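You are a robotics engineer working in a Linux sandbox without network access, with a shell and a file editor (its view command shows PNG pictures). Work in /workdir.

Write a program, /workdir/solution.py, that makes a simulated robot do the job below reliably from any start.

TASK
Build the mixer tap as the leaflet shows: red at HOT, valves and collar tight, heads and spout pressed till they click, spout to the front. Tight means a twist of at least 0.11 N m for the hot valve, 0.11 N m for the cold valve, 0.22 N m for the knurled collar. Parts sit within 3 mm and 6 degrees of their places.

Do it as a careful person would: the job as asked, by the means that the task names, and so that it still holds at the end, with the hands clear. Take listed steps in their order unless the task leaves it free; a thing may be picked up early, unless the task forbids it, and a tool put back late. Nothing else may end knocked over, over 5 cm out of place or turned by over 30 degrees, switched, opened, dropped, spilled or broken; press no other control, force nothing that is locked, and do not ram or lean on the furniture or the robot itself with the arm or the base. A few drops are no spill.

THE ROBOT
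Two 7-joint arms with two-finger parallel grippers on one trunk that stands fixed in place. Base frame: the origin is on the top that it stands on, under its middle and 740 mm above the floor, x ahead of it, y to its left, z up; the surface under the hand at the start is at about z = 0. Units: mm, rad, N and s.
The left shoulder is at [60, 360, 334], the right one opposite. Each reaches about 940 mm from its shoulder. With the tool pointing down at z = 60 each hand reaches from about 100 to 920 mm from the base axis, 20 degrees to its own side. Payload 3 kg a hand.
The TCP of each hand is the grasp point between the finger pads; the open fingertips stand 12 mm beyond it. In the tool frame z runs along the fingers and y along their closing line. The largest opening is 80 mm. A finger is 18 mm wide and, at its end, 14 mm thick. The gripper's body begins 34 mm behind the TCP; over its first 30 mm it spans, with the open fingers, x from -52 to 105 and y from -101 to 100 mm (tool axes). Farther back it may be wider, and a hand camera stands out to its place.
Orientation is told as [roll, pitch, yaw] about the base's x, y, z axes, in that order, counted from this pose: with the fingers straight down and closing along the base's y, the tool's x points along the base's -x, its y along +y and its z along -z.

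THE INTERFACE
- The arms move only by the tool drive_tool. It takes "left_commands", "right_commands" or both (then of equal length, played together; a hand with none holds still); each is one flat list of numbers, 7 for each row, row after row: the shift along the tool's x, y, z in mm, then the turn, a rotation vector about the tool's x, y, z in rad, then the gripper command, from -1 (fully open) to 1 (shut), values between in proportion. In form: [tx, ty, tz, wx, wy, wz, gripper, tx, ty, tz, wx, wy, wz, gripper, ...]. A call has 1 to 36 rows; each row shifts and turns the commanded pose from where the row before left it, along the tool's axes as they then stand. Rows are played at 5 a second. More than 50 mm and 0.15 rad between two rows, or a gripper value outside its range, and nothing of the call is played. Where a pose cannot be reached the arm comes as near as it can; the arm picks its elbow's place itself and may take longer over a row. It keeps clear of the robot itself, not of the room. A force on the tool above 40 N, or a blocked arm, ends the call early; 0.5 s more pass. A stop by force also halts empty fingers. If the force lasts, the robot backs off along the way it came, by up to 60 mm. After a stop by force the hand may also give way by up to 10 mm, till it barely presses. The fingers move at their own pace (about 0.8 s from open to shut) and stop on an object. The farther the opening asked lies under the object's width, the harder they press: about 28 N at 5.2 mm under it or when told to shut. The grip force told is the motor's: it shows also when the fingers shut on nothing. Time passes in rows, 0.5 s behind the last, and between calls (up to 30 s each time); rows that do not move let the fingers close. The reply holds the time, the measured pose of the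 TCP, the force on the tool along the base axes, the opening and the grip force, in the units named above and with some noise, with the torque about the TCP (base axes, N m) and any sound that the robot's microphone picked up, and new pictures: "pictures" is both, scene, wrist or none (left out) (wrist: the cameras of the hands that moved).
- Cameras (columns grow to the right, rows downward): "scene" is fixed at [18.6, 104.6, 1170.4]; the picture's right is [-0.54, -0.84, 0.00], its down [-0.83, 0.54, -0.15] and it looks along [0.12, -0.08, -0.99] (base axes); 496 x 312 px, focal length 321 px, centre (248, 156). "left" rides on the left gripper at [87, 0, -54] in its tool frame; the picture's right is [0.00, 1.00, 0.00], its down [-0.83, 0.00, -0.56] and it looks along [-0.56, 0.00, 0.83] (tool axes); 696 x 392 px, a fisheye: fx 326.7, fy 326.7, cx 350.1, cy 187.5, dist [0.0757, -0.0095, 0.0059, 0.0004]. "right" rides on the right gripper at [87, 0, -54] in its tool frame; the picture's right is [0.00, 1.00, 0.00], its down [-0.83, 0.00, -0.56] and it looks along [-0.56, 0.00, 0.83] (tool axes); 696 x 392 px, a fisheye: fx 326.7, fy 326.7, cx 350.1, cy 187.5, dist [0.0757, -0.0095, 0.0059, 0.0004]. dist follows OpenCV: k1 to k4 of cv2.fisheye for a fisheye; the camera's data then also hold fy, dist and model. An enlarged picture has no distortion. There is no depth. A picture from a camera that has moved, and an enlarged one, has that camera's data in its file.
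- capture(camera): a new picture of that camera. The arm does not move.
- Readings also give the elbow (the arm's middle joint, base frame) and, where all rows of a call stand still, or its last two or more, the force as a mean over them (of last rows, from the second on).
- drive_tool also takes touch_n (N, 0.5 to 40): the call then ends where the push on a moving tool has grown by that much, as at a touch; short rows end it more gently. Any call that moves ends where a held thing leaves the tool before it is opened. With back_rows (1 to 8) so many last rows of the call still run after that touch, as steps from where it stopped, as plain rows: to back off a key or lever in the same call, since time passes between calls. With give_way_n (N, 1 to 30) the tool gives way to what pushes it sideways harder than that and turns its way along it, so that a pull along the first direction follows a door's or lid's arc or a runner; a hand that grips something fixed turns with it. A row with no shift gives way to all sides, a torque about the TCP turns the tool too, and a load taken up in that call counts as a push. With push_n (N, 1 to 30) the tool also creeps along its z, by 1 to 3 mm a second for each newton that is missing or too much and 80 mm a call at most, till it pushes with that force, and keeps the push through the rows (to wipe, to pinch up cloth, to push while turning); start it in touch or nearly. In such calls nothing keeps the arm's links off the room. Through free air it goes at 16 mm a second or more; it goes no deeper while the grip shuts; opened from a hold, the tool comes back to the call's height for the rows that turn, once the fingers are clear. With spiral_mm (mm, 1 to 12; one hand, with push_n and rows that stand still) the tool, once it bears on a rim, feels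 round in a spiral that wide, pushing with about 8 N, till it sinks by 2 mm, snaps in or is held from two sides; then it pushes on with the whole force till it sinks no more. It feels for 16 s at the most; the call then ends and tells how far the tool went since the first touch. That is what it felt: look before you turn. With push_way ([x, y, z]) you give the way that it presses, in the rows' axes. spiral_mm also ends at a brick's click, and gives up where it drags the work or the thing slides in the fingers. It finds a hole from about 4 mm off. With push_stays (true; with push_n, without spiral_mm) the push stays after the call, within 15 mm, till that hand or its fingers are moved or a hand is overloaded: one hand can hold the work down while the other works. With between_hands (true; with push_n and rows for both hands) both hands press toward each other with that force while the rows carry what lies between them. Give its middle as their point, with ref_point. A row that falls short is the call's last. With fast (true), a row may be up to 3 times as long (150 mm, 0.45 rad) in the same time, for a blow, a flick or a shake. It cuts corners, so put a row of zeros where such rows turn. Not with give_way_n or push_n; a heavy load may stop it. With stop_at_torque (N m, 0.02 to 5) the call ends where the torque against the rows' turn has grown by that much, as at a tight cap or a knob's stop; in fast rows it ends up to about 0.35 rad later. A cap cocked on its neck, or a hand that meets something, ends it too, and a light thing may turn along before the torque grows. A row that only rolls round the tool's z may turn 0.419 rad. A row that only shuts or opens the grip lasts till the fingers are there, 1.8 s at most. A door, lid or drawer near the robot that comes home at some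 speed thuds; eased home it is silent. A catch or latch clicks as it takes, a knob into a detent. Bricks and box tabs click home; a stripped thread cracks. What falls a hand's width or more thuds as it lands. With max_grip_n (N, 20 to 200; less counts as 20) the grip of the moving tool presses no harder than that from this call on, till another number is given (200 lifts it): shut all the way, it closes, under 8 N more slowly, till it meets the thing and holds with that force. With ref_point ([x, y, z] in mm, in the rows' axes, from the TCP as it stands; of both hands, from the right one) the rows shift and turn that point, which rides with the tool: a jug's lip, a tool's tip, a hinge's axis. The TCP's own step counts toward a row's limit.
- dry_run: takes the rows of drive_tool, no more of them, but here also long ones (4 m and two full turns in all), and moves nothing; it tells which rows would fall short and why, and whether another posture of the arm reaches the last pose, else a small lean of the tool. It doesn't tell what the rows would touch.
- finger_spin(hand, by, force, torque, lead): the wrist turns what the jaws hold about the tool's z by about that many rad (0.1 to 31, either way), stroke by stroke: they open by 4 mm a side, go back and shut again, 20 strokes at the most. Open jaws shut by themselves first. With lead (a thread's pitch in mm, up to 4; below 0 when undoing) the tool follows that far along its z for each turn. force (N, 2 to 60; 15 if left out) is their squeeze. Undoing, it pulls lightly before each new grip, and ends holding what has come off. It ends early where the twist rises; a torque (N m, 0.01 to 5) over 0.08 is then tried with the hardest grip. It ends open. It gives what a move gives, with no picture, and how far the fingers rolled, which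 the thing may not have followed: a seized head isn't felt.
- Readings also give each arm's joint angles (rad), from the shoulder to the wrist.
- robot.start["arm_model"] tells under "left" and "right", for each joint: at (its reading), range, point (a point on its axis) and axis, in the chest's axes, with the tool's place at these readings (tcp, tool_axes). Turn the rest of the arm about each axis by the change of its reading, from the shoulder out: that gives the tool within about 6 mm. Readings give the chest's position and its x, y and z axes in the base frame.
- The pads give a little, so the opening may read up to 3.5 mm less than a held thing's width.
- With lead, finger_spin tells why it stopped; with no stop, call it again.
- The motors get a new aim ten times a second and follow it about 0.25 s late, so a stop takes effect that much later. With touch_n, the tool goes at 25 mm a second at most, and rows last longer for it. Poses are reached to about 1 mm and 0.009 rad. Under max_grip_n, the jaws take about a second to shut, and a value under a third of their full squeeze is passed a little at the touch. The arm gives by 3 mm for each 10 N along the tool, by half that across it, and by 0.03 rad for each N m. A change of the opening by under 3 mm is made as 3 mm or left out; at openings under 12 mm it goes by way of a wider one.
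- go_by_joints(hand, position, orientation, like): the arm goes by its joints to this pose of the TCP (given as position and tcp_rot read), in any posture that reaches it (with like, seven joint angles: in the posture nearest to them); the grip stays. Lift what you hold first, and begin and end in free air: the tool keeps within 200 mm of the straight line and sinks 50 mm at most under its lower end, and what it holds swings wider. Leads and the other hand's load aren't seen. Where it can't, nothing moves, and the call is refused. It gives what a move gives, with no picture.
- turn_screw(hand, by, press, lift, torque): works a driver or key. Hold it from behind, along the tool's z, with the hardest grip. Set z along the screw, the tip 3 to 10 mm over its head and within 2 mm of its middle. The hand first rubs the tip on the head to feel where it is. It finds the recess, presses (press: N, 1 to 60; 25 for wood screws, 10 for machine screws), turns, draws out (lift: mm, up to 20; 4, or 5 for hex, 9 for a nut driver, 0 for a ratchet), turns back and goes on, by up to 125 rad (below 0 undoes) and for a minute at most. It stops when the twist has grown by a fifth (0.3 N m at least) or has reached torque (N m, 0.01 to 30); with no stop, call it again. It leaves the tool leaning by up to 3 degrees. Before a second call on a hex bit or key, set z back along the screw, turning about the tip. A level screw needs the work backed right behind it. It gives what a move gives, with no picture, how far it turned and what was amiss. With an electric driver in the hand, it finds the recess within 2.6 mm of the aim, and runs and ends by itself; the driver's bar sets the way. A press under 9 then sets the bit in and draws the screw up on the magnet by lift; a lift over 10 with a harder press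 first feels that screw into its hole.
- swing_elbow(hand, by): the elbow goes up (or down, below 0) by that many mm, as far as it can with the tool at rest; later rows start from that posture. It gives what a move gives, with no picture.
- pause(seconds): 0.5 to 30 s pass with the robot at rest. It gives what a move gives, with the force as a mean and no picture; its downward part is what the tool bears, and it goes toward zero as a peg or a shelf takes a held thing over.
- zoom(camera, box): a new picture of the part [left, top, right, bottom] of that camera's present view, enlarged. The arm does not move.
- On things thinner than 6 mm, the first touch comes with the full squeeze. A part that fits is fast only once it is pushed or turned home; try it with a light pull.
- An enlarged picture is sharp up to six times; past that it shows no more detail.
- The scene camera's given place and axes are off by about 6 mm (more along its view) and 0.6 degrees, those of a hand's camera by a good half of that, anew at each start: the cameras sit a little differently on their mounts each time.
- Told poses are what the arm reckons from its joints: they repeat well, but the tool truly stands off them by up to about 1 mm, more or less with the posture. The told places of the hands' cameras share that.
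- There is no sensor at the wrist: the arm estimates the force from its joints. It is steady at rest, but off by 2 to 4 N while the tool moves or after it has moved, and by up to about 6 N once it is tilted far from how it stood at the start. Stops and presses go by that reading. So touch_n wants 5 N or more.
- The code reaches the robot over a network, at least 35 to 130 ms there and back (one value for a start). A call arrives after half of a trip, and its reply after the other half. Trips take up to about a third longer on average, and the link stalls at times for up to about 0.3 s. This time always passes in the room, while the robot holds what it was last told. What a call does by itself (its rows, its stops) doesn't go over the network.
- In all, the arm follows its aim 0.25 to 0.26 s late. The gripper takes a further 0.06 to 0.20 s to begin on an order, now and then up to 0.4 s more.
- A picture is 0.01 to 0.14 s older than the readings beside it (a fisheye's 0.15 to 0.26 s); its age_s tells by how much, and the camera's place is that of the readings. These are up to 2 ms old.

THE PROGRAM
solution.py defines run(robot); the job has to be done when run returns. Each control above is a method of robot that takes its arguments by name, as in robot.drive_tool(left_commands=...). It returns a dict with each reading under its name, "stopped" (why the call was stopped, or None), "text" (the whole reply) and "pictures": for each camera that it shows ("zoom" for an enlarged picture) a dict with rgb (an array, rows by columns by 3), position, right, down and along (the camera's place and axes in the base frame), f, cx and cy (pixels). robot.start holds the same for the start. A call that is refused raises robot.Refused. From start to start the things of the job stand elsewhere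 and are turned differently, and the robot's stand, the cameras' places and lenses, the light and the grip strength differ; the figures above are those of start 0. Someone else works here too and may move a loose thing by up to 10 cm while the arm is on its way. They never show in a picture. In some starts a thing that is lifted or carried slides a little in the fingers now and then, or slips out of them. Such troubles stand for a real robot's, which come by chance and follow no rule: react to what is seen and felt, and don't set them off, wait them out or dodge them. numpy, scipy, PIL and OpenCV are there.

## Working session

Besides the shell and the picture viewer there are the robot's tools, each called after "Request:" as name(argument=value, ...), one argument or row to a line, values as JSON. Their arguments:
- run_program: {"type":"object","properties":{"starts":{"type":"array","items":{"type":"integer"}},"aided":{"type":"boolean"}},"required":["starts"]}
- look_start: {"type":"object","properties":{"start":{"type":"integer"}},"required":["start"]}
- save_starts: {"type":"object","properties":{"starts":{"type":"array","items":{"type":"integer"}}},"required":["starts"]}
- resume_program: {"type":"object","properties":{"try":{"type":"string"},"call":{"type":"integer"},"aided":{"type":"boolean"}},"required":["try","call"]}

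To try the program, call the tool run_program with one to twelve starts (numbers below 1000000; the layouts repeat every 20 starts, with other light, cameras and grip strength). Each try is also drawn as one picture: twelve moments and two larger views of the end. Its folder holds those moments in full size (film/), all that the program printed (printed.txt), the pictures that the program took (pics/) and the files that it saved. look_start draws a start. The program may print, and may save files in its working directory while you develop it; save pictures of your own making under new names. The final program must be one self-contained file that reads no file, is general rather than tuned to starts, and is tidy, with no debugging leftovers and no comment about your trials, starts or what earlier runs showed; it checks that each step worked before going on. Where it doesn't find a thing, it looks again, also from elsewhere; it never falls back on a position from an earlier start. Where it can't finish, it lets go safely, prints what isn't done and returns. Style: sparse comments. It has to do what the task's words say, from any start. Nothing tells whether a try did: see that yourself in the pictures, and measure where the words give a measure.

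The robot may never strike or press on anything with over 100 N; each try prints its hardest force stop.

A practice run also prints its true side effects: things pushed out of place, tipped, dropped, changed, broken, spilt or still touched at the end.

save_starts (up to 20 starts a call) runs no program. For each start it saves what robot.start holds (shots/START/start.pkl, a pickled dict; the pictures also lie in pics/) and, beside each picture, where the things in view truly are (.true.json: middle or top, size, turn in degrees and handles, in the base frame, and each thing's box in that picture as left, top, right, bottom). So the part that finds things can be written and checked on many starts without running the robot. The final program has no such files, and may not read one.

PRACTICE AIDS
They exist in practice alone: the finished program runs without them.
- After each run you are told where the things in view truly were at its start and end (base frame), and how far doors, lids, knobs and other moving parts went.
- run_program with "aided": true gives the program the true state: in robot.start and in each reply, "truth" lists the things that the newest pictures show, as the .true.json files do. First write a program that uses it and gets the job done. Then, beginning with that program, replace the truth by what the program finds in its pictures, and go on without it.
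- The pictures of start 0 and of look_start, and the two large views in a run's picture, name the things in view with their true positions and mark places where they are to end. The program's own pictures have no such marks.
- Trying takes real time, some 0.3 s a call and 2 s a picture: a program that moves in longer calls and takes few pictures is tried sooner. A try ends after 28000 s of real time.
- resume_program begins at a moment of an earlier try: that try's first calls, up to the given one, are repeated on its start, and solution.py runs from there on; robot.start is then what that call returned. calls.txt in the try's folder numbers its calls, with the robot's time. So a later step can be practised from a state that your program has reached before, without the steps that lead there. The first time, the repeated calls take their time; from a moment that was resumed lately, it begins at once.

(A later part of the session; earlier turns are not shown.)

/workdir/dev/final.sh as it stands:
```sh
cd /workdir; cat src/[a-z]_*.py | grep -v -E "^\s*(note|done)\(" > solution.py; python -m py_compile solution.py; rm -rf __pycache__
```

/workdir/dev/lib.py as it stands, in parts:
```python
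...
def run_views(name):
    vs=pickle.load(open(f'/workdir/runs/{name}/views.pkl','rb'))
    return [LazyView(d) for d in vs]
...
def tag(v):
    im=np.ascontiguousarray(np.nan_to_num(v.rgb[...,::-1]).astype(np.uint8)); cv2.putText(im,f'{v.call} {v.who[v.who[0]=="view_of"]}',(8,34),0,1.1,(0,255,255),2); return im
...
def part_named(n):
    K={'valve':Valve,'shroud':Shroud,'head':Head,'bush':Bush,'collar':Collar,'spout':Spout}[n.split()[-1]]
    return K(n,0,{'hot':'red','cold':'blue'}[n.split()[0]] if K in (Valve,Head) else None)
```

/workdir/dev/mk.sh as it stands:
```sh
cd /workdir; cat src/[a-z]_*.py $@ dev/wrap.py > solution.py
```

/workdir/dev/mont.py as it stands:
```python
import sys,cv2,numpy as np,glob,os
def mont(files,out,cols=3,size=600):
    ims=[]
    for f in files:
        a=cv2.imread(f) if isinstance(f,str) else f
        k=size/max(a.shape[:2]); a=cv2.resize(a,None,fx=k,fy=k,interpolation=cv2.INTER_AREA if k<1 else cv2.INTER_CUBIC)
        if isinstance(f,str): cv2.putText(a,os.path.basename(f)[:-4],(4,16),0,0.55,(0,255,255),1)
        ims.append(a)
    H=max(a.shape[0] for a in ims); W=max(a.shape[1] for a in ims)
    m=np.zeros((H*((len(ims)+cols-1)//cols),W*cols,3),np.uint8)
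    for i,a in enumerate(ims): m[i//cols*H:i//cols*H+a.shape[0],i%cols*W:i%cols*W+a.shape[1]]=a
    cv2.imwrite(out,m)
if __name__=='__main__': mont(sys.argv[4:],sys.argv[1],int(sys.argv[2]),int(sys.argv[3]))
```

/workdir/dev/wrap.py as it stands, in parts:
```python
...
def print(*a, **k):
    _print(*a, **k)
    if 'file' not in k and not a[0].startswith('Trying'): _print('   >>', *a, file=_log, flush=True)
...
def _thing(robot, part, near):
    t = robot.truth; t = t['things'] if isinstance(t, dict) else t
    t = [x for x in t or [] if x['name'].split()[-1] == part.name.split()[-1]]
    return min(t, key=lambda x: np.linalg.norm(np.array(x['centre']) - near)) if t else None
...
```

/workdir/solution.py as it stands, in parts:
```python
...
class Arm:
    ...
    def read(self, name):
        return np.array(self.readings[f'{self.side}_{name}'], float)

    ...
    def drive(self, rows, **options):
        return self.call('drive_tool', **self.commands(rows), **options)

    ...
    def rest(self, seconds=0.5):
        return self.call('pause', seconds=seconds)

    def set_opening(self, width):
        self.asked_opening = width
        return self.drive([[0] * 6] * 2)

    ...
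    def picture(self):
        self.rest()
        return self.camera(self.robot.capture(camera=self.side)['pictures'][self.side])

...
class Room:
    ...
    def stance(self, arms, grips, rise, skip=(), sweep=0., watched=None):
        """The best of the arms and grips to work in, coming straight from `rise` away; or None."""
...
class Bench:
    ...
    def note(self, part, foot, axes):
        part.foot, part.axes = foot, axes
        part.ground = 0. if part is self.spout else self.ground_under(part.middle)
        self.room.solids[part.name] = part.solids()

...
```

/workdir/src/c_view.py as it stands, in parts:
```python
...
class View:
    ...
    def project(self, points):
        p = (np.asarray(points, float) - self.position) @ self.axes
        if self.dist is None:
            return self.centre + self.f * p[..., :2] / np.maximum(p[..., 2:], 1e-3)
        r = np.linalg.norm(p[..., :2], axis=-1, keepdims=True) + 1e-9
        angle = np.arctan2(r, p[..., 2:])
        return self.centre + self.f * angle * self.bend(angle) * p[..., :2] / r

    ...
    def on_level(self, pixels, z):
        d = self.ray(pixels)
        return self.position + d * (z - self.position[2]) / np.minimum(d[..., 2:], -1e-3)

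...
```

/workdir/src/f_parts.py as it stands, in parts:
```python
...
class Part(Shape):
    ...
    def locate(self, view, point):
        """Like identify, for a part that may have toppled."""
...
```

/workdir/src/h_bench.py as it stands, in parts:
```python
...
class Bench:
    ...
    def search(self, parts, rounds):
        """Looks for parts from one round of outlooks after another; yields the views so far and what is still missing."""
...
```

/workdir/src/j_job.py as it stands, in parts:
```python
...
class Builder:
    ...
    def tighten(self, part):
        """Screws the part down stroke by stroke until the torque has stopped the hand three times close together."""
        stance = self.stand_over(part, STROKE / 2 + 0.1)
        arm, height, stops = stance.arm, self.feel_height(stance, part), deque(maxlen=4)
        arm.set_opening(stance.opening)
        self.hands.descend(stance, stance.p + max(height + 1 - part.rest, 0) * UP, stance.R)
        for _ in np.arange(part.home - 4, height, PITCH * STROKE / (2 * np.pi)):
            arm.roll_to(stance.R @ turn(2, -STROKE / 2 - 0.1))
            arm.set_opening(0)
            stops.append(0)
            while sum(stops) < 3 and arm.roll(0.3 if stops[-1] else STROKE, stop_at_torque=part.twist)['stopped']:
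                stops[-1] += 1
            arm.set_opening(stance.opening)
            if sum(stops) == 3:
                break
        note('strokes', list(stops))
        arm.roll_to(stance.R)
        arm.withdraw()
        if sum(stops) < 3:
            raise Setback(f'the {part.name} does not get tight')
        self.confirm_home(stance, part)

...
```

Request:
run_program(
  starts=[104,105,106,107,108,109,110,111,112,113,114,115],
)

```text
start 104: the program ran to its end; ended at 1155 s after 677 calls; force stops 0; side effects: none; picture: runs/051_start104/film.png
truly, at the start (base frame, mm): valve shroud middle [95.0, 95.0, 22.0], turned 105.0 degrees; valve shroud middle [366.0, 206.0, 22.0], turned -32.0 degrees; spout bush middle [92.0, 179.0, 13.0], turned -63.0 degrees; hot valve middle [333.0, 481.0, 11.0], turned 149.0 degrees; hot tap head middle [296.0, -206.0, 16.0], turned -81.0 degrees; cold valve middle [315.0, 363.0, 33.0], turned -90.0 degrees; cold tap head middle [121.0, -114.0, 16.0], turned 153.0 degrees; knurled collar middle [137.0, -42.0, 10.0], turned -76.0 degrees; swan neck spout middle [317.0, -150.0, 115.0], turned -90.0 degrees; leaflet middle [608.0, 133.0, 133.0], turned -91.0 degrees
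truly, at the end (base frame, mm): valve shroud middle [275.0, 10.0, 104.0], turned 90.0 degrees; valve shroud middle [274.0, 191.0, 104.0], turned -47.0 degrees; spout bush middle [275.0, 100.0, 103.0], turned -79.0 degrees; hot valve middle [275.0, 190.0, 113.0], turned -124.0 degrees; hot tap head middle [275.0, 190.0, 143.0], turned -96.0 degrees; cold valve middle [275.0, 10.0, 113.0], turned -111.0 degrees; cold tap head middle [275.0, 10.0, 143.0], turned 139.0 degrees; knurled collar middle [275.0, 100.0, 109.0], turned -137.0 degrees; swan neck spout middle [216.0, 100.0, 195.0], turned -90.0 degrees

start 105: the program ran to its end; ended at 1288 s after 728 calls; force stops 0; side effects: none; picture: runs/051_start105/film.png
truly, at the start (base frame, mm): valve shroud middle [68.0, 150.0, 22.0], turned -161.0 degrees; valve shroud middle [412.0, 377.0, 22.0], turned -7.0 degrees; spout bush middle [490.0, 432.0, 13.0], turned -74.0 degrees; hot valve middle [254.0, 569.0, 11.0], turned -175.0 degrees; hot tap head middle [381.0, -260.0, 16.0], turned -114.0 degrees; cold valve middle [315.0, 363.0, 33.0], turned -90.0 degrees; cold tap head middle [268.0, -224.0, 16.0], turned -55.0 degrees; knurled collar middle [125.0, -97.0, 10.0], turned -106.0 degrees; swan neck spout middle [317.0, -150.0, 115.0], turned -90.0 degrees; leaflet middle [544.0, 96.0, 133.0], turned -85.0 degrees
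truly, at the end (base frame, mm): valve shroud middle [275.0, 11.0, 104.0], turned -176.0 degrees; valve shroud middle [275.0, 189.0, 104.0], turned -25.0 degrees; spout bush middle [275.0, 100.0, 103.0], turned -124.0 degrees; hot valve middle [275.0, 190.0, 113.0], turned -154.0 degrees; hot tap head middle [275.0, 190.0, 143.0], turned -129.0 degrees; cold valve middle [275.0, 10.0, 113.0], turned -105.0 degrees; cold tap head middle [275.0, 10.0, 143.0], turned -175.0 degrees; knurled collar middle [275.0, 100.0, 109.0], turned 10.0 degrees; swan neck spout middle [216.0, 99.0, 195.0], turned -90.0 degrees
Trying again: no free way for the right arm.

start 106: the program ran to its end; ended at 1248 s after 738 calls; force stops 0; side effects: none; picture: runs/051_start106/film.png
truly, at the start (base frame, mm): valve shroud middle [375.0, 291.0, 22.0], turned -36.0 degrees; valve shroud middle [210.0, 319.0, 22.0], turned 98.0 degrees; spout bush middle [211.0, 563.0, 13.0], turned 146.0 degrees; hot valve middle [315.0, 418.0, 33.0], turned -90.0 degrees; hot tap head middle [326.0, -248.0, 16.0], turned -87.0 degrees; cold valve middle [315.0, 363.0, 33.0], turned -90.0 degrees; cold tap head middle [206.0, -273.0, 16.0], turned -114.0 degrees; knurled collar middle [105.0, -38.0, 10.0], turned -125.0 degrees; swan neck spout middle [317.0, -150.0, 115.0], turned -90.0 degrees; leaflet middle [566.0, 40.0, 133.0], turned -76.0 degrees
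truly, at the end (base frame, mm): valve shroud middle [274.0, 190.0, 104.0], turned -51.0 degrees; valve shroud middle [275.0, 9.0, 104.0], turned 7.0 degrees; spout bush middle [275.0, 100.0, 102.0], turned 154.0 degrees; hot valve middle [275.0, 190.0, 113.0], turned -101.0 degrees; hot tap head middle [275.0, 190.0, 143.0], turned -103.0 degrees; cold valve middle [275.0, 10.0, 113.0], turned -105.0 degrees; cold tap head middle [275.0, 10.0, 143.0], turned -145.0 degrees; knurled collar middle [275.0, 100.0, 109.0], turned 169.0 degrees; swan neck spout middle [216.0, 100.0, 195.0], turned -90.0 degrees
Trying again: no free way for the right arm.
Trying again: the collar slipped out of the fingers.

start 107: the program ran to its end; ended at 1141 s after 698 calls; force stops 0; side effects: none; picture: runs/051_start107/film.png
truly, at the start (base frame, mm): valve shroud middle [371.0, 166.0, 22.0], turned 5.0 degrees; valve shroud middle [149.0, 253.0, 22.0], turned -2.0 degrees; hot valve middle [315.0, 418.0, 33.0], turned -90.0 degrees; hot tap head middle [431.0, -225.0, 16.0], turned -89.0 degrees; cold valve middle [315.0, 363.0, 33.0], turned -90.0 degrees; cold tap head middle [134.0, -128.0, 16.0], turned -127.0 degrees; knurled collar middle [161.0, 11.0, 10.0], turned -90.0 degrees; swan neck spout middle [317.0, -150.0, 115.0], turned -90.0 degrees; leaflet middle [543.0, 196.0, 133.0], turned -86.0 degrees; thread tape reel middle [740.0, -410.0, 8.0], turned -90.0 degrees
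truly, at the end (base frame, mm): valve shroud middle [275.0, 190.0, 104.0], turned -15.0 degrees; valve shroud middle [274.0, 11.0, 104.0], turned -77.0 degrees; spout bush middle [275.0, 100.0, 103.0], turned -56.0 degrees; hot valve middle [275.0, 190.0, 113.0], turned -102.0 degrees; hot tap head middle [275.0, 190.0, 143.0], turned -101.0 degrees; cold valve middle [275.0, 10.0, 113.0], turned -113.0 degrees; cold tap head middle [275.0, 10.0, 143.0], turned -143.0 degrees; knurled collar middle [275.0, 100.0, 109.0], turned 19.0 degrees; swan neck spout middle [216.0, 99.0, 195.0], turned -89.0 degrees

start 108: the program ran to its end; ended at 1574 s after 935 calls; force stops 0; side effects: none; picture: runs/051_start108/film.png
truly, at the start (base frame, mm): valve shroud middle [206.0, 161.0, 22.0], turned 167.0 degrees; valve shroud middle [60.0, -102.0, 22.0], turned 144.0 degrees; spout bush middle [415.0, -68.0, 13.0], turned -124.0 degrees; hot valve middle [315.0, 118.0, 33.0], turned -90.0 degrees; hot tap head middle [358.0, -571.0, 16.0], turned -51.0 degrees; cold valve middle [306.0, -29.0, 11.0], turned 95.0 degrees; cold tap head middle [267.0, -551.0, 16.0], turned -105.0 degrees; knurled collar middle [185.0, -334.0, 10.0], turned -56.0 degrees; swan neck spout middle [317.0, -450.0, 115.0], turned -90.0 degrees; leaflet middle [609.0, -101.0, 133.0], turned -78.0 degrees
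truly, at the end (base frame, mm): valve shroud middle [275.0, -110.0, 104.0], turned 17.0 degrees; valve shroud middle [275.0, -290.0, 104.0], turned -96.0 degrees; spout bush middle [275.0, -200.0, 103.0], turned -137.0 degrees; hot valve middle [275.0, -110.0, 113.0], turned -98.0 degrees; hot tap head middle [275.0, -110.0, 143.0], turned 69.0 degrees; cold valve middle [275.0, -290.0, 113.0], turned 15.0 degrees; cold tap head middle [275.0, -290.0, 143.0], turned -45.0 degrees; knurled collar middle [275.0, -200.0, 109.0], turned 2.0 degrees; swan neck spout middle [216.0, -200.0, 195.0], turned -90.0 degrees
Trying again: the spout does not go back to its place.

start 109: the program ran to its end; ended at 1230 s after 735 calls; force stops 0; side effects: none; picture: runs/051_start109/film.png
truly, at the start (base frame, mm): valve shroud middle [419.0, 509.0, 22.0], turned 150.0 degrees; valve shroud middle [188.0, 248.0, 22.0], turned 68.0 degrees; spout bush middle [230.0, 473.0, 13.0], turned -71.0 degrees; hot valve middle [432.0, 604.0, 11.0], turned 81.0 degrees; hot tap head middle [454.0, -111.0, 16.0], turned 149.0 degrees; cold valve middle [315.0, 463.0, 33.0], turned -90.0 degrees; cold tap head middle [182.0, -153.0, 16.0], turned -88.0 degrees; knurled collar middle [114.0, 73.0, 10.0], turned -117.0 degrees; swan neck spout middle [317.0, -50.0, 115.0], turned -90.0 degrees; leaflet middle [559.0, 233.0, 133.0], turned -91.0 degrees
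truly, at the end (base frame, mm): valve shroud middle [274.0, 110.0, 104.0], turned 146.0 degrees; valve shroud middle [275.0, 290.0, 104.0], turned -4.0 degrees; spout bush middle [275.0, 200.0, 103.0], turned -161.0 degrees; hot valve middle [275.0, 290.0, 113.0], turned -91.0 degrees; hot tap head middle [275.0, 290.0, 143.0], turned 179.0 degrees; cold valve middle [275.0, 110.0, 113.0], turned -172.0 degrees; cold tap head middle [275.0, 110.0, 143.0], turned -137.0 degrees; knurled collar middle [275.0, 200.0, 109.0], turned 17.0 degrees; swan neck spout middle [216.0, 200.0, 195.0], turned -90.0 degrees

start 110: the program ran to its end; ended at 1448 s after 922 calls; force stops 0; side effects: none; picture: runs/051_start110/film.png
truly, at the start (base frame, mm): valve shroud middle [220.0, 111.0, 22.0], turned 141.0 degrees; valve shroud middle [135.0, 174.0, 22.0], turned 104.0 degrees; spout bush middle [190.0, 245.0, 13.0], turned 91.0 degrees; hot valve middle [315.0, 218.0, 33.0], turned -90.0 degrees; hot tap head middle [395.0, -475.0, 16.0], turned -170.0 degrees; cold valve middle [300.0, 100.0, 11.0], turned 53.0 degrees; cold tap head middle [279.0, -442.0, 16.0], turned -69.0 degrees; knurled collar middle [85.0, -204.0, 10.0], turned -58.0 degrees; swan neck spout middle [317.0, -350.0, 115.0], turned -90.0 degrees; leaflet middle [565.0, -156.0, 133.0], turned -76.0 degrees
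truly, at the end (base frame, mm): valve shroud middle [275.0, -9.0, 104.0], turned 126.0 degrees; valve shroud middle [275.0, -191.0, 104.0], turned -110.0 degrees; spout bush middle [275.0, -100.0, 102.0], turned 178.0 degrees; hot tap head middle [275.0, -10.0, 143.0], turned 160.0 degrees; cold tap head middle [275.0, -190.0, 143.0], turned 37.0 degrees; knurled collar middle [275.0, -100.0, 109.0], turned 17.0 degrees; swan neck spout middle [216.0, -100.0, 195.0], turned -90.0 degrees
Trying again: the hot valve slipped out of the fingers.
Trying again: the cold valve slipped out of the fingers.
Trying again: the bush slipped out of the fingers.

start 111: the program ran to its end; ended at 1293 s after 772 calls; force stops 0; side effects: none; picture: runs/051_start111/film.png
truly, at the start (base frame, mm): valve shroud middle [392.0, 424.0, 22.0], turned -35.0 degrees; valve shroud middle [188.0, 137.0, 22.0], turned 74.0 degrees; spout bush middle [375.0, 196.0, 13.0], turned -87.0 degrees; hot valve middle [311.0, 382.0, 11.0], turned -110.0 degrees; hot tap head middle [310.0, -334.0, 16.0], turned -98.0 degrees; cold valve middle [315.0, 263.0, 33.0], turned -90.0 degrees; cold tap head middle [222.0, -330.0, 16.0], turned -120.0 degrees; knurled collar middle [174.0, -141.0, 10.0], turned -93.0 degrees; swan neck spout middle [317.0, -250.0, 115.0], turned -90.0 degrees; leaflet middle [589.0, 77.0, 133.0], turned -105.0 degrees
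truly, at the end (base frame, mm): valve shroud middle [274.0, -91.0, 104.0], turned 160.0 degrees; valve shroud middle [275.0, 89.0, 104.0], turned -167.0 degrees; spout bush middle [275.0, 0.0, 102.0], turned -131.0 degrees; hot valve middle [275.0, 90.0, 113.0], turned 88.0 degrees; hot tap head middle [275.0, 90.0, 143.0], turned -113.0 degrees; cold valve middle [275.0, -90.0, 113.0], turned 144.0 degrees; cold tap head middle [275.0, -90.0, 143.0], turned -113.0 degrees; knurled collar middle [275.0, 0.0, 109.0], turned 56.0 degrees; swan neck spout middle [216.0, 0.0, 195.0], turned -90.0 degrees
Trying again: the hot valve slipped out of the fingers.
Trying again: the cold head slipped out of the fingers.

start 112: the program ran to its end; ended at 1174 s after 704 calls; force stops 0; side effects: none; picture: runs/051_start112/film.png
truly, at the start (base frame, mm): valve shroud middle [430.0, 220.0, 22.0], turned -117.0 degrees; valve shroud middle [364.0, 133.0, 22.0], turned 157.0 degrees; spout bush middle [104.0, 209.0, 13.0], turned -149.0 degrees; hot valve middle [315.0, 418.0, 33.0], turned -90.0 degrees; hot tap head middle [324.0, -260.0, 16.0], turned -81.0 degrees; cold valve middle [315.0, 363.0, 33.0], turned -90.0 degrees; cold tap head middle [188.0, -241.0, 16.0], turned -117.0 degrees; knurled collar middle [101.0, -9.0, 10.0], turned -122.0 degrees; swan neck spout middle [317.0, -150.0, 115.0], turned -90.0 degrees; leaflet middle [614.0, 35.0, 133.0], turned -102.0 degrees
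truly, at the end (base frame, mm): valve shroud middle [275.0, 10.0, 104.0], turned -132.0 degrees; valve shroud middle [274.0, 191.0, 104.0], turned 142.0 degrees; spout bush middle [275.0, 100.0, 103.0], turned 138.0 degrees; hot valve middle [275.0, 190.0, 113.0], turned -102.0 degrees; hot tap head middle [275.0, 190.0, 143.0], turned -96.0 degrees; cold valve middle [275.0, 10.0, 113.0], turned -113.0 degrees; cold tap head middle [275.0, 10.0, 143.0], turned 109.0 degrees; knurled collar middle [275.0, 100.0, 109.0], turned -50.0 degrees; swan neck spout middle [216.0, 100.0, 195.0], turned -90.0 degrees

start 113: the program ran to its end; ended at 1145 s after 686 calls; force stops 0; side effects: none; picture: runs/051_start113/film.png
truly, at the start (base frame, mm): valve shroud middle [245.0, 552.0, 22.0], turned -76.0 degrees; valve shroud middle [87.0, 543.0, 22.0], turned 107.0 degrees; spout bush middle [363.0, 349.0, 13.0], turned 179.0 degrees; hot valve middle [315.0, 518.0, 33.0], turned -90.0 degrees; hot tap head middle [299.0, -127.0, 16.0], turned -62.0 degrees; cold valve middle [307.0, 397.0, 11.0], turned 156.0 degrees; cold tap head middle [143.0, -13.0, 16.0], turned 12.0 degrees; knurled collar middle [172.0, 59.0, 10.0], turned -106.0 degrees; swan neck spout middle [317.0, -50.0, 115.0], turned -90.0 degrees; leaflet middle [573.0, 358.0, 133.0], turned -93.0 degrees
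truly, at the end (base frame, mm): valve shroud middle [275.0, 290.0, 104.0], turned -134.0 degrees; valve shroud middle [275.0, 111.0, 104.0], turned -13.0 degrees; spout bush middle [275.0, 200.0, 102.0], turned 137.0 degrees; hot valve middle [275.0, 290.0, 113.0], turned -104.0 degrees; hot tap head middle [275.0, 290.0, 143.0], turned -1.0 degrees; cold valve middle [275.0, 110.0, 113.0], turned -105.0 degrees; cold tap head middle [275.0, 110.0, 143.0], turned -78.0 degrees; knurled collar middle [275.0, 200.0, 109.0], turned -139.0 degrees; swan neck spout middle [216.0, 199.0, 195.0], turned -89.0 degrees

start 114: the program ran to its end; ended at 1358 s after 811 calls; force stops 0; side effects: none; picture: runs/051_start114/film.png
truly, at the start (base frame, mm): valve shroud middle [401.0, 421.0, 22.0], turned 81.0 degrees; valve shroud middle [197.0, 425.0, 22.0], turned -98.0 degrees; spout bush middle [236.0, 546.0, 13.0], turned -168.0 degrees; hot valve middle [315.0, 518.0, 33.0], turned -90.0 degrees; hot tap head middle [304.0, -143.0, 16.0], turned -105.0 degrees; cold valve middle [395.0, 359.0, 11.0], turned -113.0 degrees; cold tap head middle [149.0, -135.0, 16.0], turned -72.0 degrees; knurled collar middle [187.0, 96.0, 10.0], turned -81.0 degrees; swan neck spout middle [317.0, -50.0, 115.0], turned -90.0 degrees; leaflet middle [546.0, 373.0, 133.0], turned -91.0 degrees
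truly, at the end (base frame, mm): valve shroud middle [276.0, 109.0, 104.0], turned 51.0 degrees; valve shroud middle [275.0, 291.0, 104.0], turned -172.0 degrees; spout bush middle [275.0, 200.0, 102.0], turned -29.0 degrees; hot valve middle [275.0, 290.0, 113.0], turned -105.0 degrees; hot tap head middle [275.0, 290.0, 143.0], turned -117.0 degrees; cold valve middle [275.0, 110.0, 113.0], turned -105.0 degrees; cold tap head middle [275.0, 110.0, 143.0], turned -118.0 degrees; knurled collar middle [275.0, 200.0, 109.0], turned 53.0 degrees; swan neck spout middle [216.0, 199.0, 195.0], turned -89.0 degrees
Trying again: the hot head is not where it was.

start 115: the program ran to its end; ended at 1296 s after 806 calls; force stops 0; side effects: none; picture: runs/051_start115/film.png
truly, at the start (base frame, mm): valve shroud middle [427.0, 92.0, 22.0], turned -115.0 degrees; valve shroud middle [410.0, 399.0, 22.0], turned -109.0 degrees; spout bush middle [100.0, 218.0, 13.0], turned 76.0 degrees; hot valve middle [315.0, 418.0, 33.0], turned -90.0 degrees; hot tap head middle [356.0, -255.0, 16.0], turned -62.0 degrees; cold valve middle [333.0, 289.0, 11.0], turned 23.0 degrees; cold tap head middle [182.0, -235.0, 16.0], turned -80.0 degrees; knurled collar middle [108.0, -24.0, 10.0], turned -123.0 degrees; swan neck spout middle [317.0, -150.0, 115.0], turned -90.0 degrees; leaflet middle [622.0, 111.0, 133.0], turned -87.0 degrees; thread tape reel middle [740.0, -410.0, 8.0], turned -90.0 degrees
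truly, at the end (base frame, mm): valve shroud middle [274.0, 190.0, 104.0], turned -129.0 degrees; valve shroud middle [275.0, 10.0, 104.0], turned -124.0 degrees; spout bush middle [275.0, 101.0, 103.0], turned -152.0 degrees; hot tap head middle [275.0, 190.0, 143.0], turned -76.0 degrees; cold tap head middle [275.0, 10.0, 143.0], turned 145.0 degrees; knurled collar middle [275.0, 100.0, 109.0], turned -19.0 degrees; swan neck spout middle [216.0, 100.0, 195.0], turned -90.0 degrees
Trying again: the hot valve slipped out of the fingers.
Trying again: the cold valve slipped out of the fingers.
Trying again: the bush was not between the fingers.
```

View /workdir/runs/051_start108/film.png

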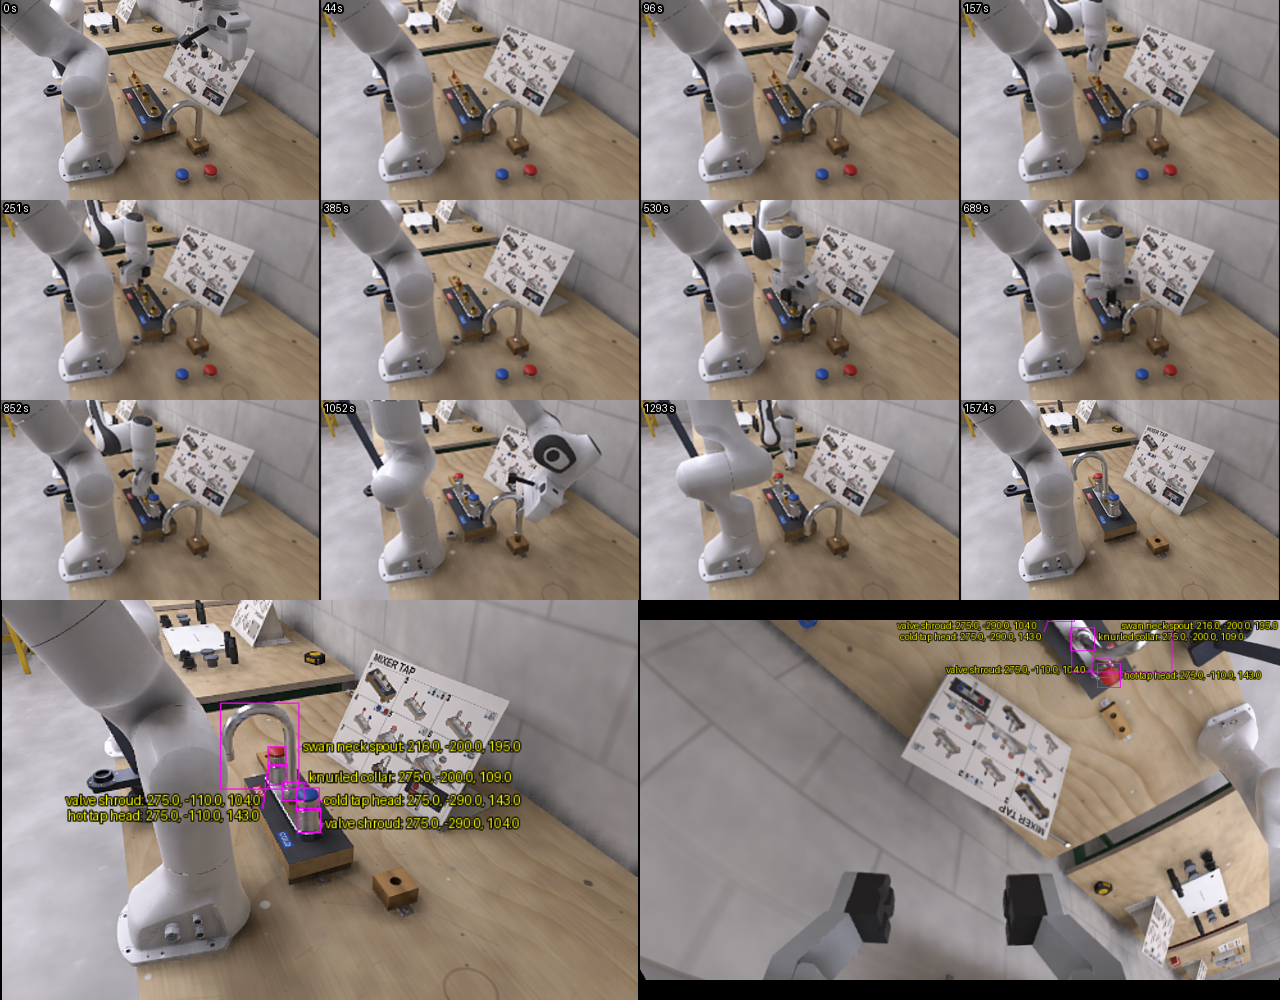

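```bash
cd /workdir && ls runs/051_start108 runs/051_start108/film && cat runs/051_start108/printed.txt | head; ls runs/051_start108/pics | wc -l
```

```text
runs/051_start108:
calls.txt
film
film.png
pics
printed.txt
solution.py

runs/051_start108/film:
00_0s.png
01_44s.png
02_96s.png
03_157s.png
04_251s.png
05_385s.png
06_530s.png
07_689s.png
08_852s.png
09_1052s.png
10_1293s.png
11_1574s.png
Trying again: the spout does not go back to its place.
214
```

```bash
cd /workdir && grep -m4 "stop_at_torque.*stopped" runs/050_start74/log.txt | sed 's/ q \[[^]]*\]//' | cut -c1-420; python - <<'E'
import re,glob,collections
T=collections.defaultdict(list); H=collections.defaultdict(list)
for f in glob.glob('/workdir/runs/050_*/log.txt')+glob.glob('/workdir/runs/049_*/log.txt'):
    t=[];h=None
    for l in open(f):
        if 'stop_at_torque' in l and 'stopped' in l: t.append(abs(float(re.search(r'Tz (\S+)',l)[1])))
        if '# felt' in l: h=float(l.split()[-1])
        m=re.search(r'DONE (hot valve|cold valve|collar)',l)
        if m: T[m[1]].append(max(t)); H[m[1]].append(h); t=[]
for k in T: print(k,len(T[k]),min(T[k]),max(T[k]),min(H[k]),max(H[k]))
E
```

```text
216 roll<tighten drive r {'right_commands': 10, 'stop_at_torque': 0.4} 310.8 [275.8, 289.4, 118.4] [0.007, 0.0, 2.342] F [1.2, -0.4, 0.5] Tz 0.06 w 20.8 stopped in row 10 (right hand): the torque grew by the amount asked; the commanded pose is now the measured one
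217 roll<tighten drive r {'right_commands': 3, 'stop_at_torque': 0.4} 311.8 [275.5, 289.6, 118.4] [0.004, 0.0, 2.328] F [1.4, -0.1, -1.6] Tz 0.27 w 20.9 stopped in row 2 (right hand): the torque grew by the amount asked; the commanded pose is now the measured one
218 roll<tighten drive r {'right_commands': 3, 'stop_at_torque': 0.4} 312.7 [275.5, 289.6, 118.4] [0.002, 0.0, 2.312] F [1.5, 0.0, -1.7] Tz 0.4 w 21.1 stopped in row 2 (right hand): the torque grew by the amount asked; the commanded pose is now the measured one
386 roll<tighten drive r {'right_commands': 10, 'stop_at_torque': 0.4} 596.0 [275.1, 110.1, 118.8] [-0.004, -0.002, -2.403] F [-0.3, -0.1, 0.6] Tz 0.24 w 20.9 stopped in row 3 (right hand): the torque grew by the amount asked; the commanded pose is now the measured one
cold valve 24 0.12 0.56 83.8 85.3
hot valve 24 0.09 0.52 84.0 85.2
collar 22 0.12 0.49 98.5 100.0
```

```bash
cd /workdir && grep -n "#" solution.py | cut -c1-150; grep -n -i -E "start[0-9 ]|trial|earlier run|debug|todo|test" solution.py | cut -c1-150
```

```text
53:# ---------------------------------------------------------------- the arms' geometry
60:# Balls (x, y, z, radius) that cover each link, in its own axes.
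174:# ---------------------------------------------------------------- pictures
178:# Edges of the finger on the tool's +y side, y counted from its pad; the first six outline the dark pad.
357:# ---------------------------------------------------------------- moving
522:# ---------------------------------------------------------------- planning
527:STRAY_TOP = 45.  # A part that was moved unseen may stand anywhere.
740:# ---------------------------------------------------------------- the parts
1234:# ---------------------------------------------------------------- the bench from above
1395:# ---------------------------------------------------------------- knowing the bench
1606:# ---------------------------------------------------------------- fetching
1893:# ---------------------------------------------------------------- building
1501:        trials = {other.kind: copy(other) for other in self.loose if other is not self.spout}
1502:        own, ground = trials.pop(part.kind), self.ground_behind(view, point)
1504:            for trial in (own, *trials.values()):
1505:                trial.ground = ground
1515:        rivals = [trial.locate(view, point) for trial in trials.values()]
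```

```bash
cd /workdir && python - <<'E'
import re,glob
import numpy as np
rows=[]; early=0; strokes=0
for f in sorted(glob.glob('/workdir/runs/050_*/log.txt')+glob.glob('/workdir/runs/049_*/log.txt')):
    t=[]
    for l in open(f):
        if 'stop_at_torque' in l:
            yaw=float(re.search(r'\[\S+, \S+, (\S+)\] F',l)[1]); m=re.search(r'stopped in row (\d+)',l)
            t.append((int(l.split()[0]),yaw,float(re.search(r'Tz (\S+)',l)[1]),m and int(m[1])))
        m=re.search(r'DONE (hot valve|cold valve|collar)',l)
        if m:
            s=[x for x in t if x[3]]; early+=len(s)-3; strokes+=len(t)
            rows.append((max(abs(x[2]) for x in s),f.split('/')[-2],m[1],t[-5:])); t=[]
rows.sort()
for r in rows[:7]: print(*r)
print('strokes',strokes,'stops before the last three',early)
for k,lim in(('valve',.11),('collar',.22)): a=np.array([r[0] for r in rows if k in r[2]]); print(k,len(a),(a<lim).sum(),np.median(a))
E
```

```text
0.09 050_start81 hot valve [(371, 2.325, -0.05, None), (375, 2.33, 0.01, None), (379, 2.572, 0.06, 10), (380, 2.568, 0.09, 2), (381, 2.564, 0.03, 2)]
0.12 049_start71 hot valve [(481, 3.113, -0.11, None), (485, 3.117, 0.21, None), (489, -2.651, 0.02, 7), (490, -2.67, 0.12, 2), (491, -2.684, 0.08, 2)]
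0.12 049_start72 collar [(686, 1.932, 0.12, 7), (687, 1.639, 0.31, None), (691, 2.429, -0.02, 2), (692, 2.136, 0.12, None), (696, 2.43, -0.04, 2)]
0.12 050_start81 cold valve [(219, 2.976, -0.09, None), (223, 3.056, -0.08, 10), (224, 2.764, 0.03, None), (228, -2.805, 0.01, 7), (229, -2.827, 0.12, 2)]
0.14 050_start69 hot valve [(363, 2.325, 0.05, None), (367, 2.595, 0.1, 9), (368, 2.559, 0.14, 2), (369, 2.257, 0.25, None), (373, 2.587, 0.02, 9)]
0.16 050_start60 hot valve [(412, -2.592, 0.16, 8), (413, -2.887, 0.08, None), (417, -2.588, -0.01, 8), (418, -2.887, 0.03, None), (422, -2.607, -0.04, 8)]
0.18 049_start69 cold valve [(216, 2.983, 0.12, None), (220, -2.75, 0.01, 6), (221, -2.779, 0.13, 2), (222, -3.07, 0.34, None), (226, -2.765, 0.18, 7)]
strokes 1495 stops before the last three 4
valve 48 1 0.3
collar 22 6 0.28
```

```bash
cd /workdir && cat > dev/probe.py <<'E'


def probe(arm, part, stance):
    def yaw():
        arm.picture(); x = _thing(arm.robot, part, arm.p); return x and x['yaw']
    y0 = yaw(); base = arm.read('torque')[2]
    arm.set_opening(0); out = []
    for i in range(16):
        arm.drive([[0, 0, 0, 0, 0, 0.008]] + [[0] * 6] * 3); arm.rest(1.); out.append(float(arm.read('torque')[2]))
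        if out[-1] - base > (0.42 if isinstance(part, Collar) else 0.27): break
    arm.set_opening(stance.opening); arm.rest(1.); after = arm.read('torque')[2]
    note('PROBE', part.name, 'yaw', y0, yaw(), 'free', base, after, out)
E
sh dev/mk.sh dev/probe.py && sed -i "s/^        note('strokes', list(stops))/        note('strokes', list(stops)); probe(arm, part, stance)/" solution.py && grep -c "probe(" solution.py
```

```text
2
```

Request:
run_program(
  starts=[81,72,69,71],
  aided=true,
)

```text
start 81: the program ran to its end; ended at 1294 s after 839 calls; force stops 0; side effects: none; picture: runs/052_start81/film.png
truly, at the start (base frame, mm): valve shroud middle [223.0, 540.0, 22.0], turned -171.0 degrees; valve shroud middle [175.0, 674.0, 22.0], turned 5.0 degrees; spout bush middle [394.0, 243.0, 13.0], turned -30.0 degrees; hot valve middle [299.0, 621.0, 11.0], turned 109.0 degrees; hot tap head middle [369.0, -164.0, 16.0], turned -91.0 degrees; cold valve middle [315.0, 463.0, 33.0], turned -90.0 degrees; cold tap head middle [143.0, -167.0, 16.0], turned 18.0 degrees; knurled collar middle [95.0, 51.0, 10.0], turned -73.0 degrees; swan neck spout middle [317.0, -50.0, 115.0], turned -90.0 degrees; leaflet middle [588.0, 275.0, 133.0], turned -93.0 degrees
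truly, at the end (base frame, mm): valve shroud middle [276.0, 109.0, 104.0], turned -50.0 degrees; valve shroud middle [275.0, 290.0, 104.0], turned -103.0 degrees; spout bush middle [275.0, 200.0, 103.0], turned -76.0 degrees; hot valve middle [275.0, 290.0, 113.0], turned -87.0 degrees; hot tap head middle [275.0, 290.0, 143.0], turned 15.0 degrees; cold valve middle [275.0, 110.0, 113.0], turned -157.0 degrees; cold tap head middle [275.0, 110.0, 143.0], turned -116.0 degrees; knurled collar middle [275.0, 200.0, 109.0], turned -20.0 degrees; swan neck spout middle [216.0, 199.0, 195.0], turned -89.0 degrees
Trying again: the hot shroud is not where it was.

start 72: the program ran to its end; ended at 1418 s after 887 calls; force stops 0; side effects: none; picture: runs/052_start72/film.png
truly, at the start (base frame, mm): valve shroud middle [430.0, 220.0, 22.0], turned -117.0 degrees; valve shroud middle [364.0, 133.0, 22.0], turned 157.0 degrees; spout bush middle [104.0, 209.0, 13.0], turned -149.0 degrees; hot valve middle [315.0, 418.0, 33.0], turned -90.0 degrees; hot tap head middle [324.0, -260.0, 16.0], turned -81.0 degrees; cold valve middle [315.0, 363.0, 33.0], turned -90.0 degrees; cold tap head middle [188.0, -241.0, 16.0], turned -117.0 degrees; knurled collar middle [101.0, -9.0, 10.0], turned -122.0 degrees; swan neck spout middle [317.0, -150.0, 115.0], turned -90.0 degrees; leaflet middle [614.0, 35.0, 133.0], turned -102.0 degrees
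truly, at the end (base frame, mm): valve shroud middle [275.0, 10.0, 104.0], turned -132.0 degrees; valve shroud middle [275.0, 191.0, 104.0], turned 142.0 degrees; spout bush middle [275.0, 100.0, 102.0], turned 115.0 degrees; hot valve middle [275.0, 190.0, 113.0], turned -104.0 degrees; hot tap head middle [275.0, 190.0, 143.0], turned -124.0 degrees; cold valve middle [275.0, 10.0, 113.0], turned -112.0 degrees; cold tap head middle [275.0, 10.0, 143.0], turned -135.0 degrees; knurled collar middle [275.0, 100.0, 109.0], turned 120.0 degrees; swan neck spout middle [216.0, 100.0, 195.0], turned -90.0 degrees
Trying again: the hot head is not where it was.
Trying again: the cold head slipped out of the fingers.
Trying again: the collar slipped out of the fingers.

start 69: the program ran to its end; ended at 626 s after 635 calls; force stops 0; side effects: none; picture: runs/052_start69/film.png
truly, at the start (base frame, mm): valve shroud middle [420.0, 509.0, 22.0], turned 150.0 degrees; valve shroud middle [188.0, 248.0, 22.0], turned 68.0 degrees; spout bush middle [230.0, 472.0, 13.0], turned -71.0 degrees; hot valve middle [432.0, 603.0, 11.0], turned 81.0 degrees; hot tap head middle [454.0, -111.0, 16.0], turned 149.0 degrees; cold valve middle [315.0, 463.0, 33.0], turned -90.0 degrees; cold tap head middle [182.0, -153.0, 16.0], turned -88.0 degrees; knurled collar middle [114.0, 73.0, 10.0], turned -117.0 degrees; swan neck spout middle [317.0, -50.0, 115.0], turned -90.0 degrees; leaflet middle [559.0, 233.0, 133.0], turned -91.0 degrees
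truly, at the end (base frame, mm): valve shroud middle [420.0, 509.0, 22.0], turned 150.0 degrees; valve shroud middle [188.0, 248.0, 22.0], turned 68.0 degrees; spout bush middle [230.0, 472.0, 13.0], turned -71.0 degrees; hot valve middle [432.0, 603.0, 11.0], turned 81.0 degrees; hot tap head middle [454.0, -111.0, 16.0], turned 149.0 degrees; cold valve middle [183.0, -191.0, 11.0], turned 110.0 degrees; cold tap head middle [182.0, -152.0, 16.0], turned -88.0 degrees; knurled collar middle [114.0, 73.0, 10.0], turned -117.0 degrees; swan neck spout middle [317.0, -50.0, 115.0], turned -90.0 degrees
Trying again: the cold valve slipped out of the fingers.
Trying again: the cold valve slipped out of the fingers.
Stopped: the cold valve was not found. Not fitted: hot valve, cold valve, hot shroud, cold shroud, hot head, cold head, bush, collar, spout.

start 71: the program ran to its end; ended at 1554 s after 1052 calls; force stops 0; side effects: none; picture: runs/052_start71/film.png
truly, at the start (base frame, mm): valve shroud middle [392.0, 424.0, 22.0], turned -35.0 degrees; valve shroud middle [188.0, 137.0, 22.0], turned 74.0 degrees; spout bush middle [375.0, 196.0, 13.0], turned -87.0 degrees; hot valve middle [311.0, 382.0, 11.0], turned -110.0 degrees; hot tap head middle [310.0, -334.0, 16.0], turned -98.0 degrees; cold valve middle [315.0, 263.0, 33.0], turned -90.0 degrees; cold tap head middle [222.0, -330.0, 16.0], turned -120.0 degrees; knurled collar middle [174.0, -141.0, 10.0], turned -93.0 degrees; swan neck spout middle [317.0, -250.0, 115.0], turned -90.0 degrees; leaflet middle [589.0, 77.0, 133.0], turned -105.0 degrees
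truly, at the end (base frame, mm): valve shroud middle [275.0, -90.0, 104.0], turned 115.0 degrees; valve shroud middle [274.0, 91.0, 104.0], turned -169.0 degrees; spout bush middle [375.0, 196.0, 13.0], turned -87.0 degrees; hot valve middle [275.0, 90.0, 113.0], turned -59.0 degrees; hot tap head middle [793.0, -248.0, 21.0], turned -178.0 degrees; cold valve middle [275.0, -90.0, 113.0], turned 135.0 degrees; cold tap head middle [222.0, -330.0, 16.0], turned -120.0 degrees; knurled collar middle [174.0, -141.0, 10.0], turned -93.0 degrees; swan neck spout middle [317.0, -250.0, 115.0], turned -90.0 degrees
Trying again: the hot head slipped out of the fingers.
Stopped: the hot head was not found. Not fitted: hot head, cold head, bush, collar, spout.
```

```bash
cd /workdir && grep -h -E "PROBE|# strokes" runs/052_*/log.txt | paste - - | cut -c1-220; sh dev/final.sh; cmp solution.py data/final_v1.py && echo final restored
```

```text
   # strokes [0, 0, 0, 3]	   # PROBE cold valve yaw 135.0 135.0 free -0.03 -0.06 [0.25]
   # strokes [0, 0, 0, 3]	   # PROBE hot valve yaw -59.0 -59.0 free -0.12 -0.06 [0.11, 0.39]
   # strokes [0, 1, 1, 1]	   # PROBE hot valve yaw -104.0 -104.0 free -0.1 -0.04 [0.11, 0.28]
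   # strokes [0, 0, 2, 1]	   # PROBE cold valve yaw -112.0 -112.0 free 0.21 0.21 [0.49]
   # strokes [0, 0, 0, 3]	   # PROBE collar yaw 125.0 120.0 free -0.07 -0.07 [0.07, 0.31, 0.03, 0.19, 0.32, 0.25, 0.34, 0.13, 0.05, 0.26, 0.35, 0.1, 0.17, 0.28, 0.17, 0.13]
   # strokes [0, 0, 0, 3]	   # PROBE cold valve yaw -157.0 -157.0 free -0.16 -0.13 [0.26]
   # strokes [0, 0, 1, 2]	   # PROBE hot valve yaw -86.0 -87.0 free -0.05 -0.02 [0.09, 0.08, 0.15, 0.16, 0.09, 0.09, 0.08, 0.02, 0.0, 0.07, 0.09, 0.06, 0.09, 0.04, 0.1, 0.06]
   # strokes [0, 0, 0, 3]	   # PROBE collar yaw -18.0 -20.0 free 0.05 0.08 [0.33, 0.4, 0.19, 0.2, 0.21, 0.4, 0.44, 0.22, 0.6]
final restored
```

```bash
cd /workdir; grep -n -B1 -A3 "# strokes" runs/052_start81/log.txt | tail -5 | cut -c1-150; sed -n 1,40p src/g_survey.py | grep -v "^$" | head -36
```

```text
719-769 set_opening<tighten drive r  1176.3 [274.8, 199.3, 119.2] [0.001, 0.0, 2.199] F [-1.7, 2.2, 3.0] Tz 0.06 w 52.8 q [ 0.95  0.47  0.26  2.03 -0.
720:   # strokes [0, 0, 0, 3]
721-771 picture<yaw<probe captu r 
722-772 set_opening<probe<tighten drive r  1178.8 [274.8, 199.3, 119.2] [0.001, -0.002, 2.201] F [-2.4, 1.9, 2.9] Tz -0.04 w 40.8 q [ 0.95  0.47  0.26
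723-773 probe<tighten drive r  1180.2 [274.8, 199.3, 119.2] [0.001, 0.0, 2.199] F [-1.7, 1.7, 4.3] Tz 0.45 w 40.8 q [ 0.95  0.47  0.26  2.03 -0.19  0.
# ---------------------------------------------------------------- the bench from above
CELL = 2.
GRID = np.stack(np.meshgrid(np.arange(-70, 770, CELL), np.arange(-900, 900, CELL), [0.], indexing='ij'), -1)[:, :, 0]
def without_hand(view):
    rays = view.ray(np.stack(np.meshgrid(*map(np.arange, view.size)), -1)) @ view.axes @ MOUNT_AXES.T
    for *centre, radius in hand_balls(80):
        view.rgb[rays @ unit(centre - MOUNT) > np.cos((radius + 4) / np.linalg.norm(centre - MOUNT))] = np.nan
    return view
def from_above(view, image, z):
    """An image as a map of the level z, NaN where the picture ends."""
    uv = view.project(GRID + z * UP).astype(np.float32)
    return cv2.remap(image, uv[..., 0], uv[..., 1], cv2.INTER_LINEAR, borderValue=(np.nan,) * 3)
def greyness(view):
    """About 0 on the bench's wood, 1 on grey things and -1 on orange ones."""
    tint = view.tint('blue')
    return np.clip((tint - np.nanpercentile(tint, 25)) / 0.35, -1, 1)
def agreed(views, layer, z, rank=0):
    """The map of what the views agree on: the lowest value, or the next lowest, at each spot."""
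    maps = np.sort([from_above(view, layer(view), z) for view in views], 0)
    return np.nan_to_num(maps[rank])
def best_place(layers, angles, allowed=True):
    """Where and how turned a pattern of boxes (weight, u, v, half u, half v) fits its maps best."""
    reach = max(np.hypot(abs(b[1]) + b[3], abs(b[2]) + b[4]) for _, boxes in layers for b in boxes) // CELL + 1
    offsets = CELL * np.stack(np.mgrid[-reach:reach + 1, -reach:reach + 1], -1)
    best = -np.inf, None, None
    for angle in angles:
        local = offsets @ turn(2, angle)[:2, :2]
```

```bash
cd /workdir/dev && python - <<'E'
from lib import *
ims=[]
for run,c,n in (('052_start69',[183,-191,11],'cold valve'),('052_start71',[793,-248,21],'hot head')):
    L=[int(l.split()[0]) for l in open(f'/workdir/runs/{run}/log.txt') if 'held thing left' in l or 'check_load' in l]; k=w=0
    for v in run_views(run):
        u=v.project(c)
        if v.call>L[-1] and (u>10).all() and (u<v.size-10).all():
            if v.dist is None:
                p=part_named(n); s,f,a=p.locate(v,v.on_level(v.size/2,15)); s2,f2,a2=p.locate(v,np.array(c,float)); print(run,v.call,round(s,2),f,round(s2,2),f2,a2[:,2])
                k+=1
                if k<4: ims.append(tag(v))
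                if k>7: break
            elif run[-1]=='1':
                w+=1; print(v.call,v.position.round(),u.round(),end='; ')
                if v.position[0]>450 and v.position[1]<100:
                    im=tag(v); cv2.circle(im,tuple(np.int32(u)),22,(0,255,0),1); ims.append(im)
mont(ims[:6],'/workdir/tmp/a.png',3,440)
E
```

```text
052_start69 175 0.21 [ 183.06 -155.34   11.3 ] 0.22 [ 182.69 -156.04   11.3 ] [-0.06 -1.    0.  ]
052_start69 183 0.18 [ 179.27 -155.25   11.3 ] 0.28 [ 179.67 -155.19   11.3 ] [ 0.07 -1.    0.  ]
052_start69 205 0.12 [ 177.61 -187.19   11.3 ] 0.23 [ 176.89 -156.49   11.3 ] [ 0.1  -0.99  0.  ]
052_start69 209 0.49 [ 174.55 -140.8    11.3 ] 0.23 [ 177.17 -156.3    11.3 ] [ 0.1 -1.   0. ]
052_start69 255 0.0 [ 168.5  -285.51    4.  ] 0.39 [ 206.99 -175.67   11.3 ] [-0.88 -0.48  0.  ]
052_start69 412 0.19 [ 181.81 -152.65   11.3 ] 0.3 [ 176.55 -156.3    11.3 ] [ 0.17 -0.99  0.  ]
052_start69 414 0.19 [ 175.38 -153.37   11.3 ] 0.3 [ 177.02 -156.29   11.3 ] [ 0.16 -0.99  0.  ]
052_start69 418 0.25 [ 179.5  -188.54   11.3 ] 0.3 [ 177.13 -156.27   11.3 ] [ 0.15 -0.99  0.  ]
597 [ 501. -303.  527.] [381. 365.]; 668 [ 500. -503.  527.] [492. 356.]; 694 [500.  -3. 527.] [208. 355.]; 934 [499. 304. 526.] [ 77. 332.]; 982 [380. 453. 486.] [ 29. 378.]; 1006 [499. 503. 526.] [ 18. 319.]; 
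```

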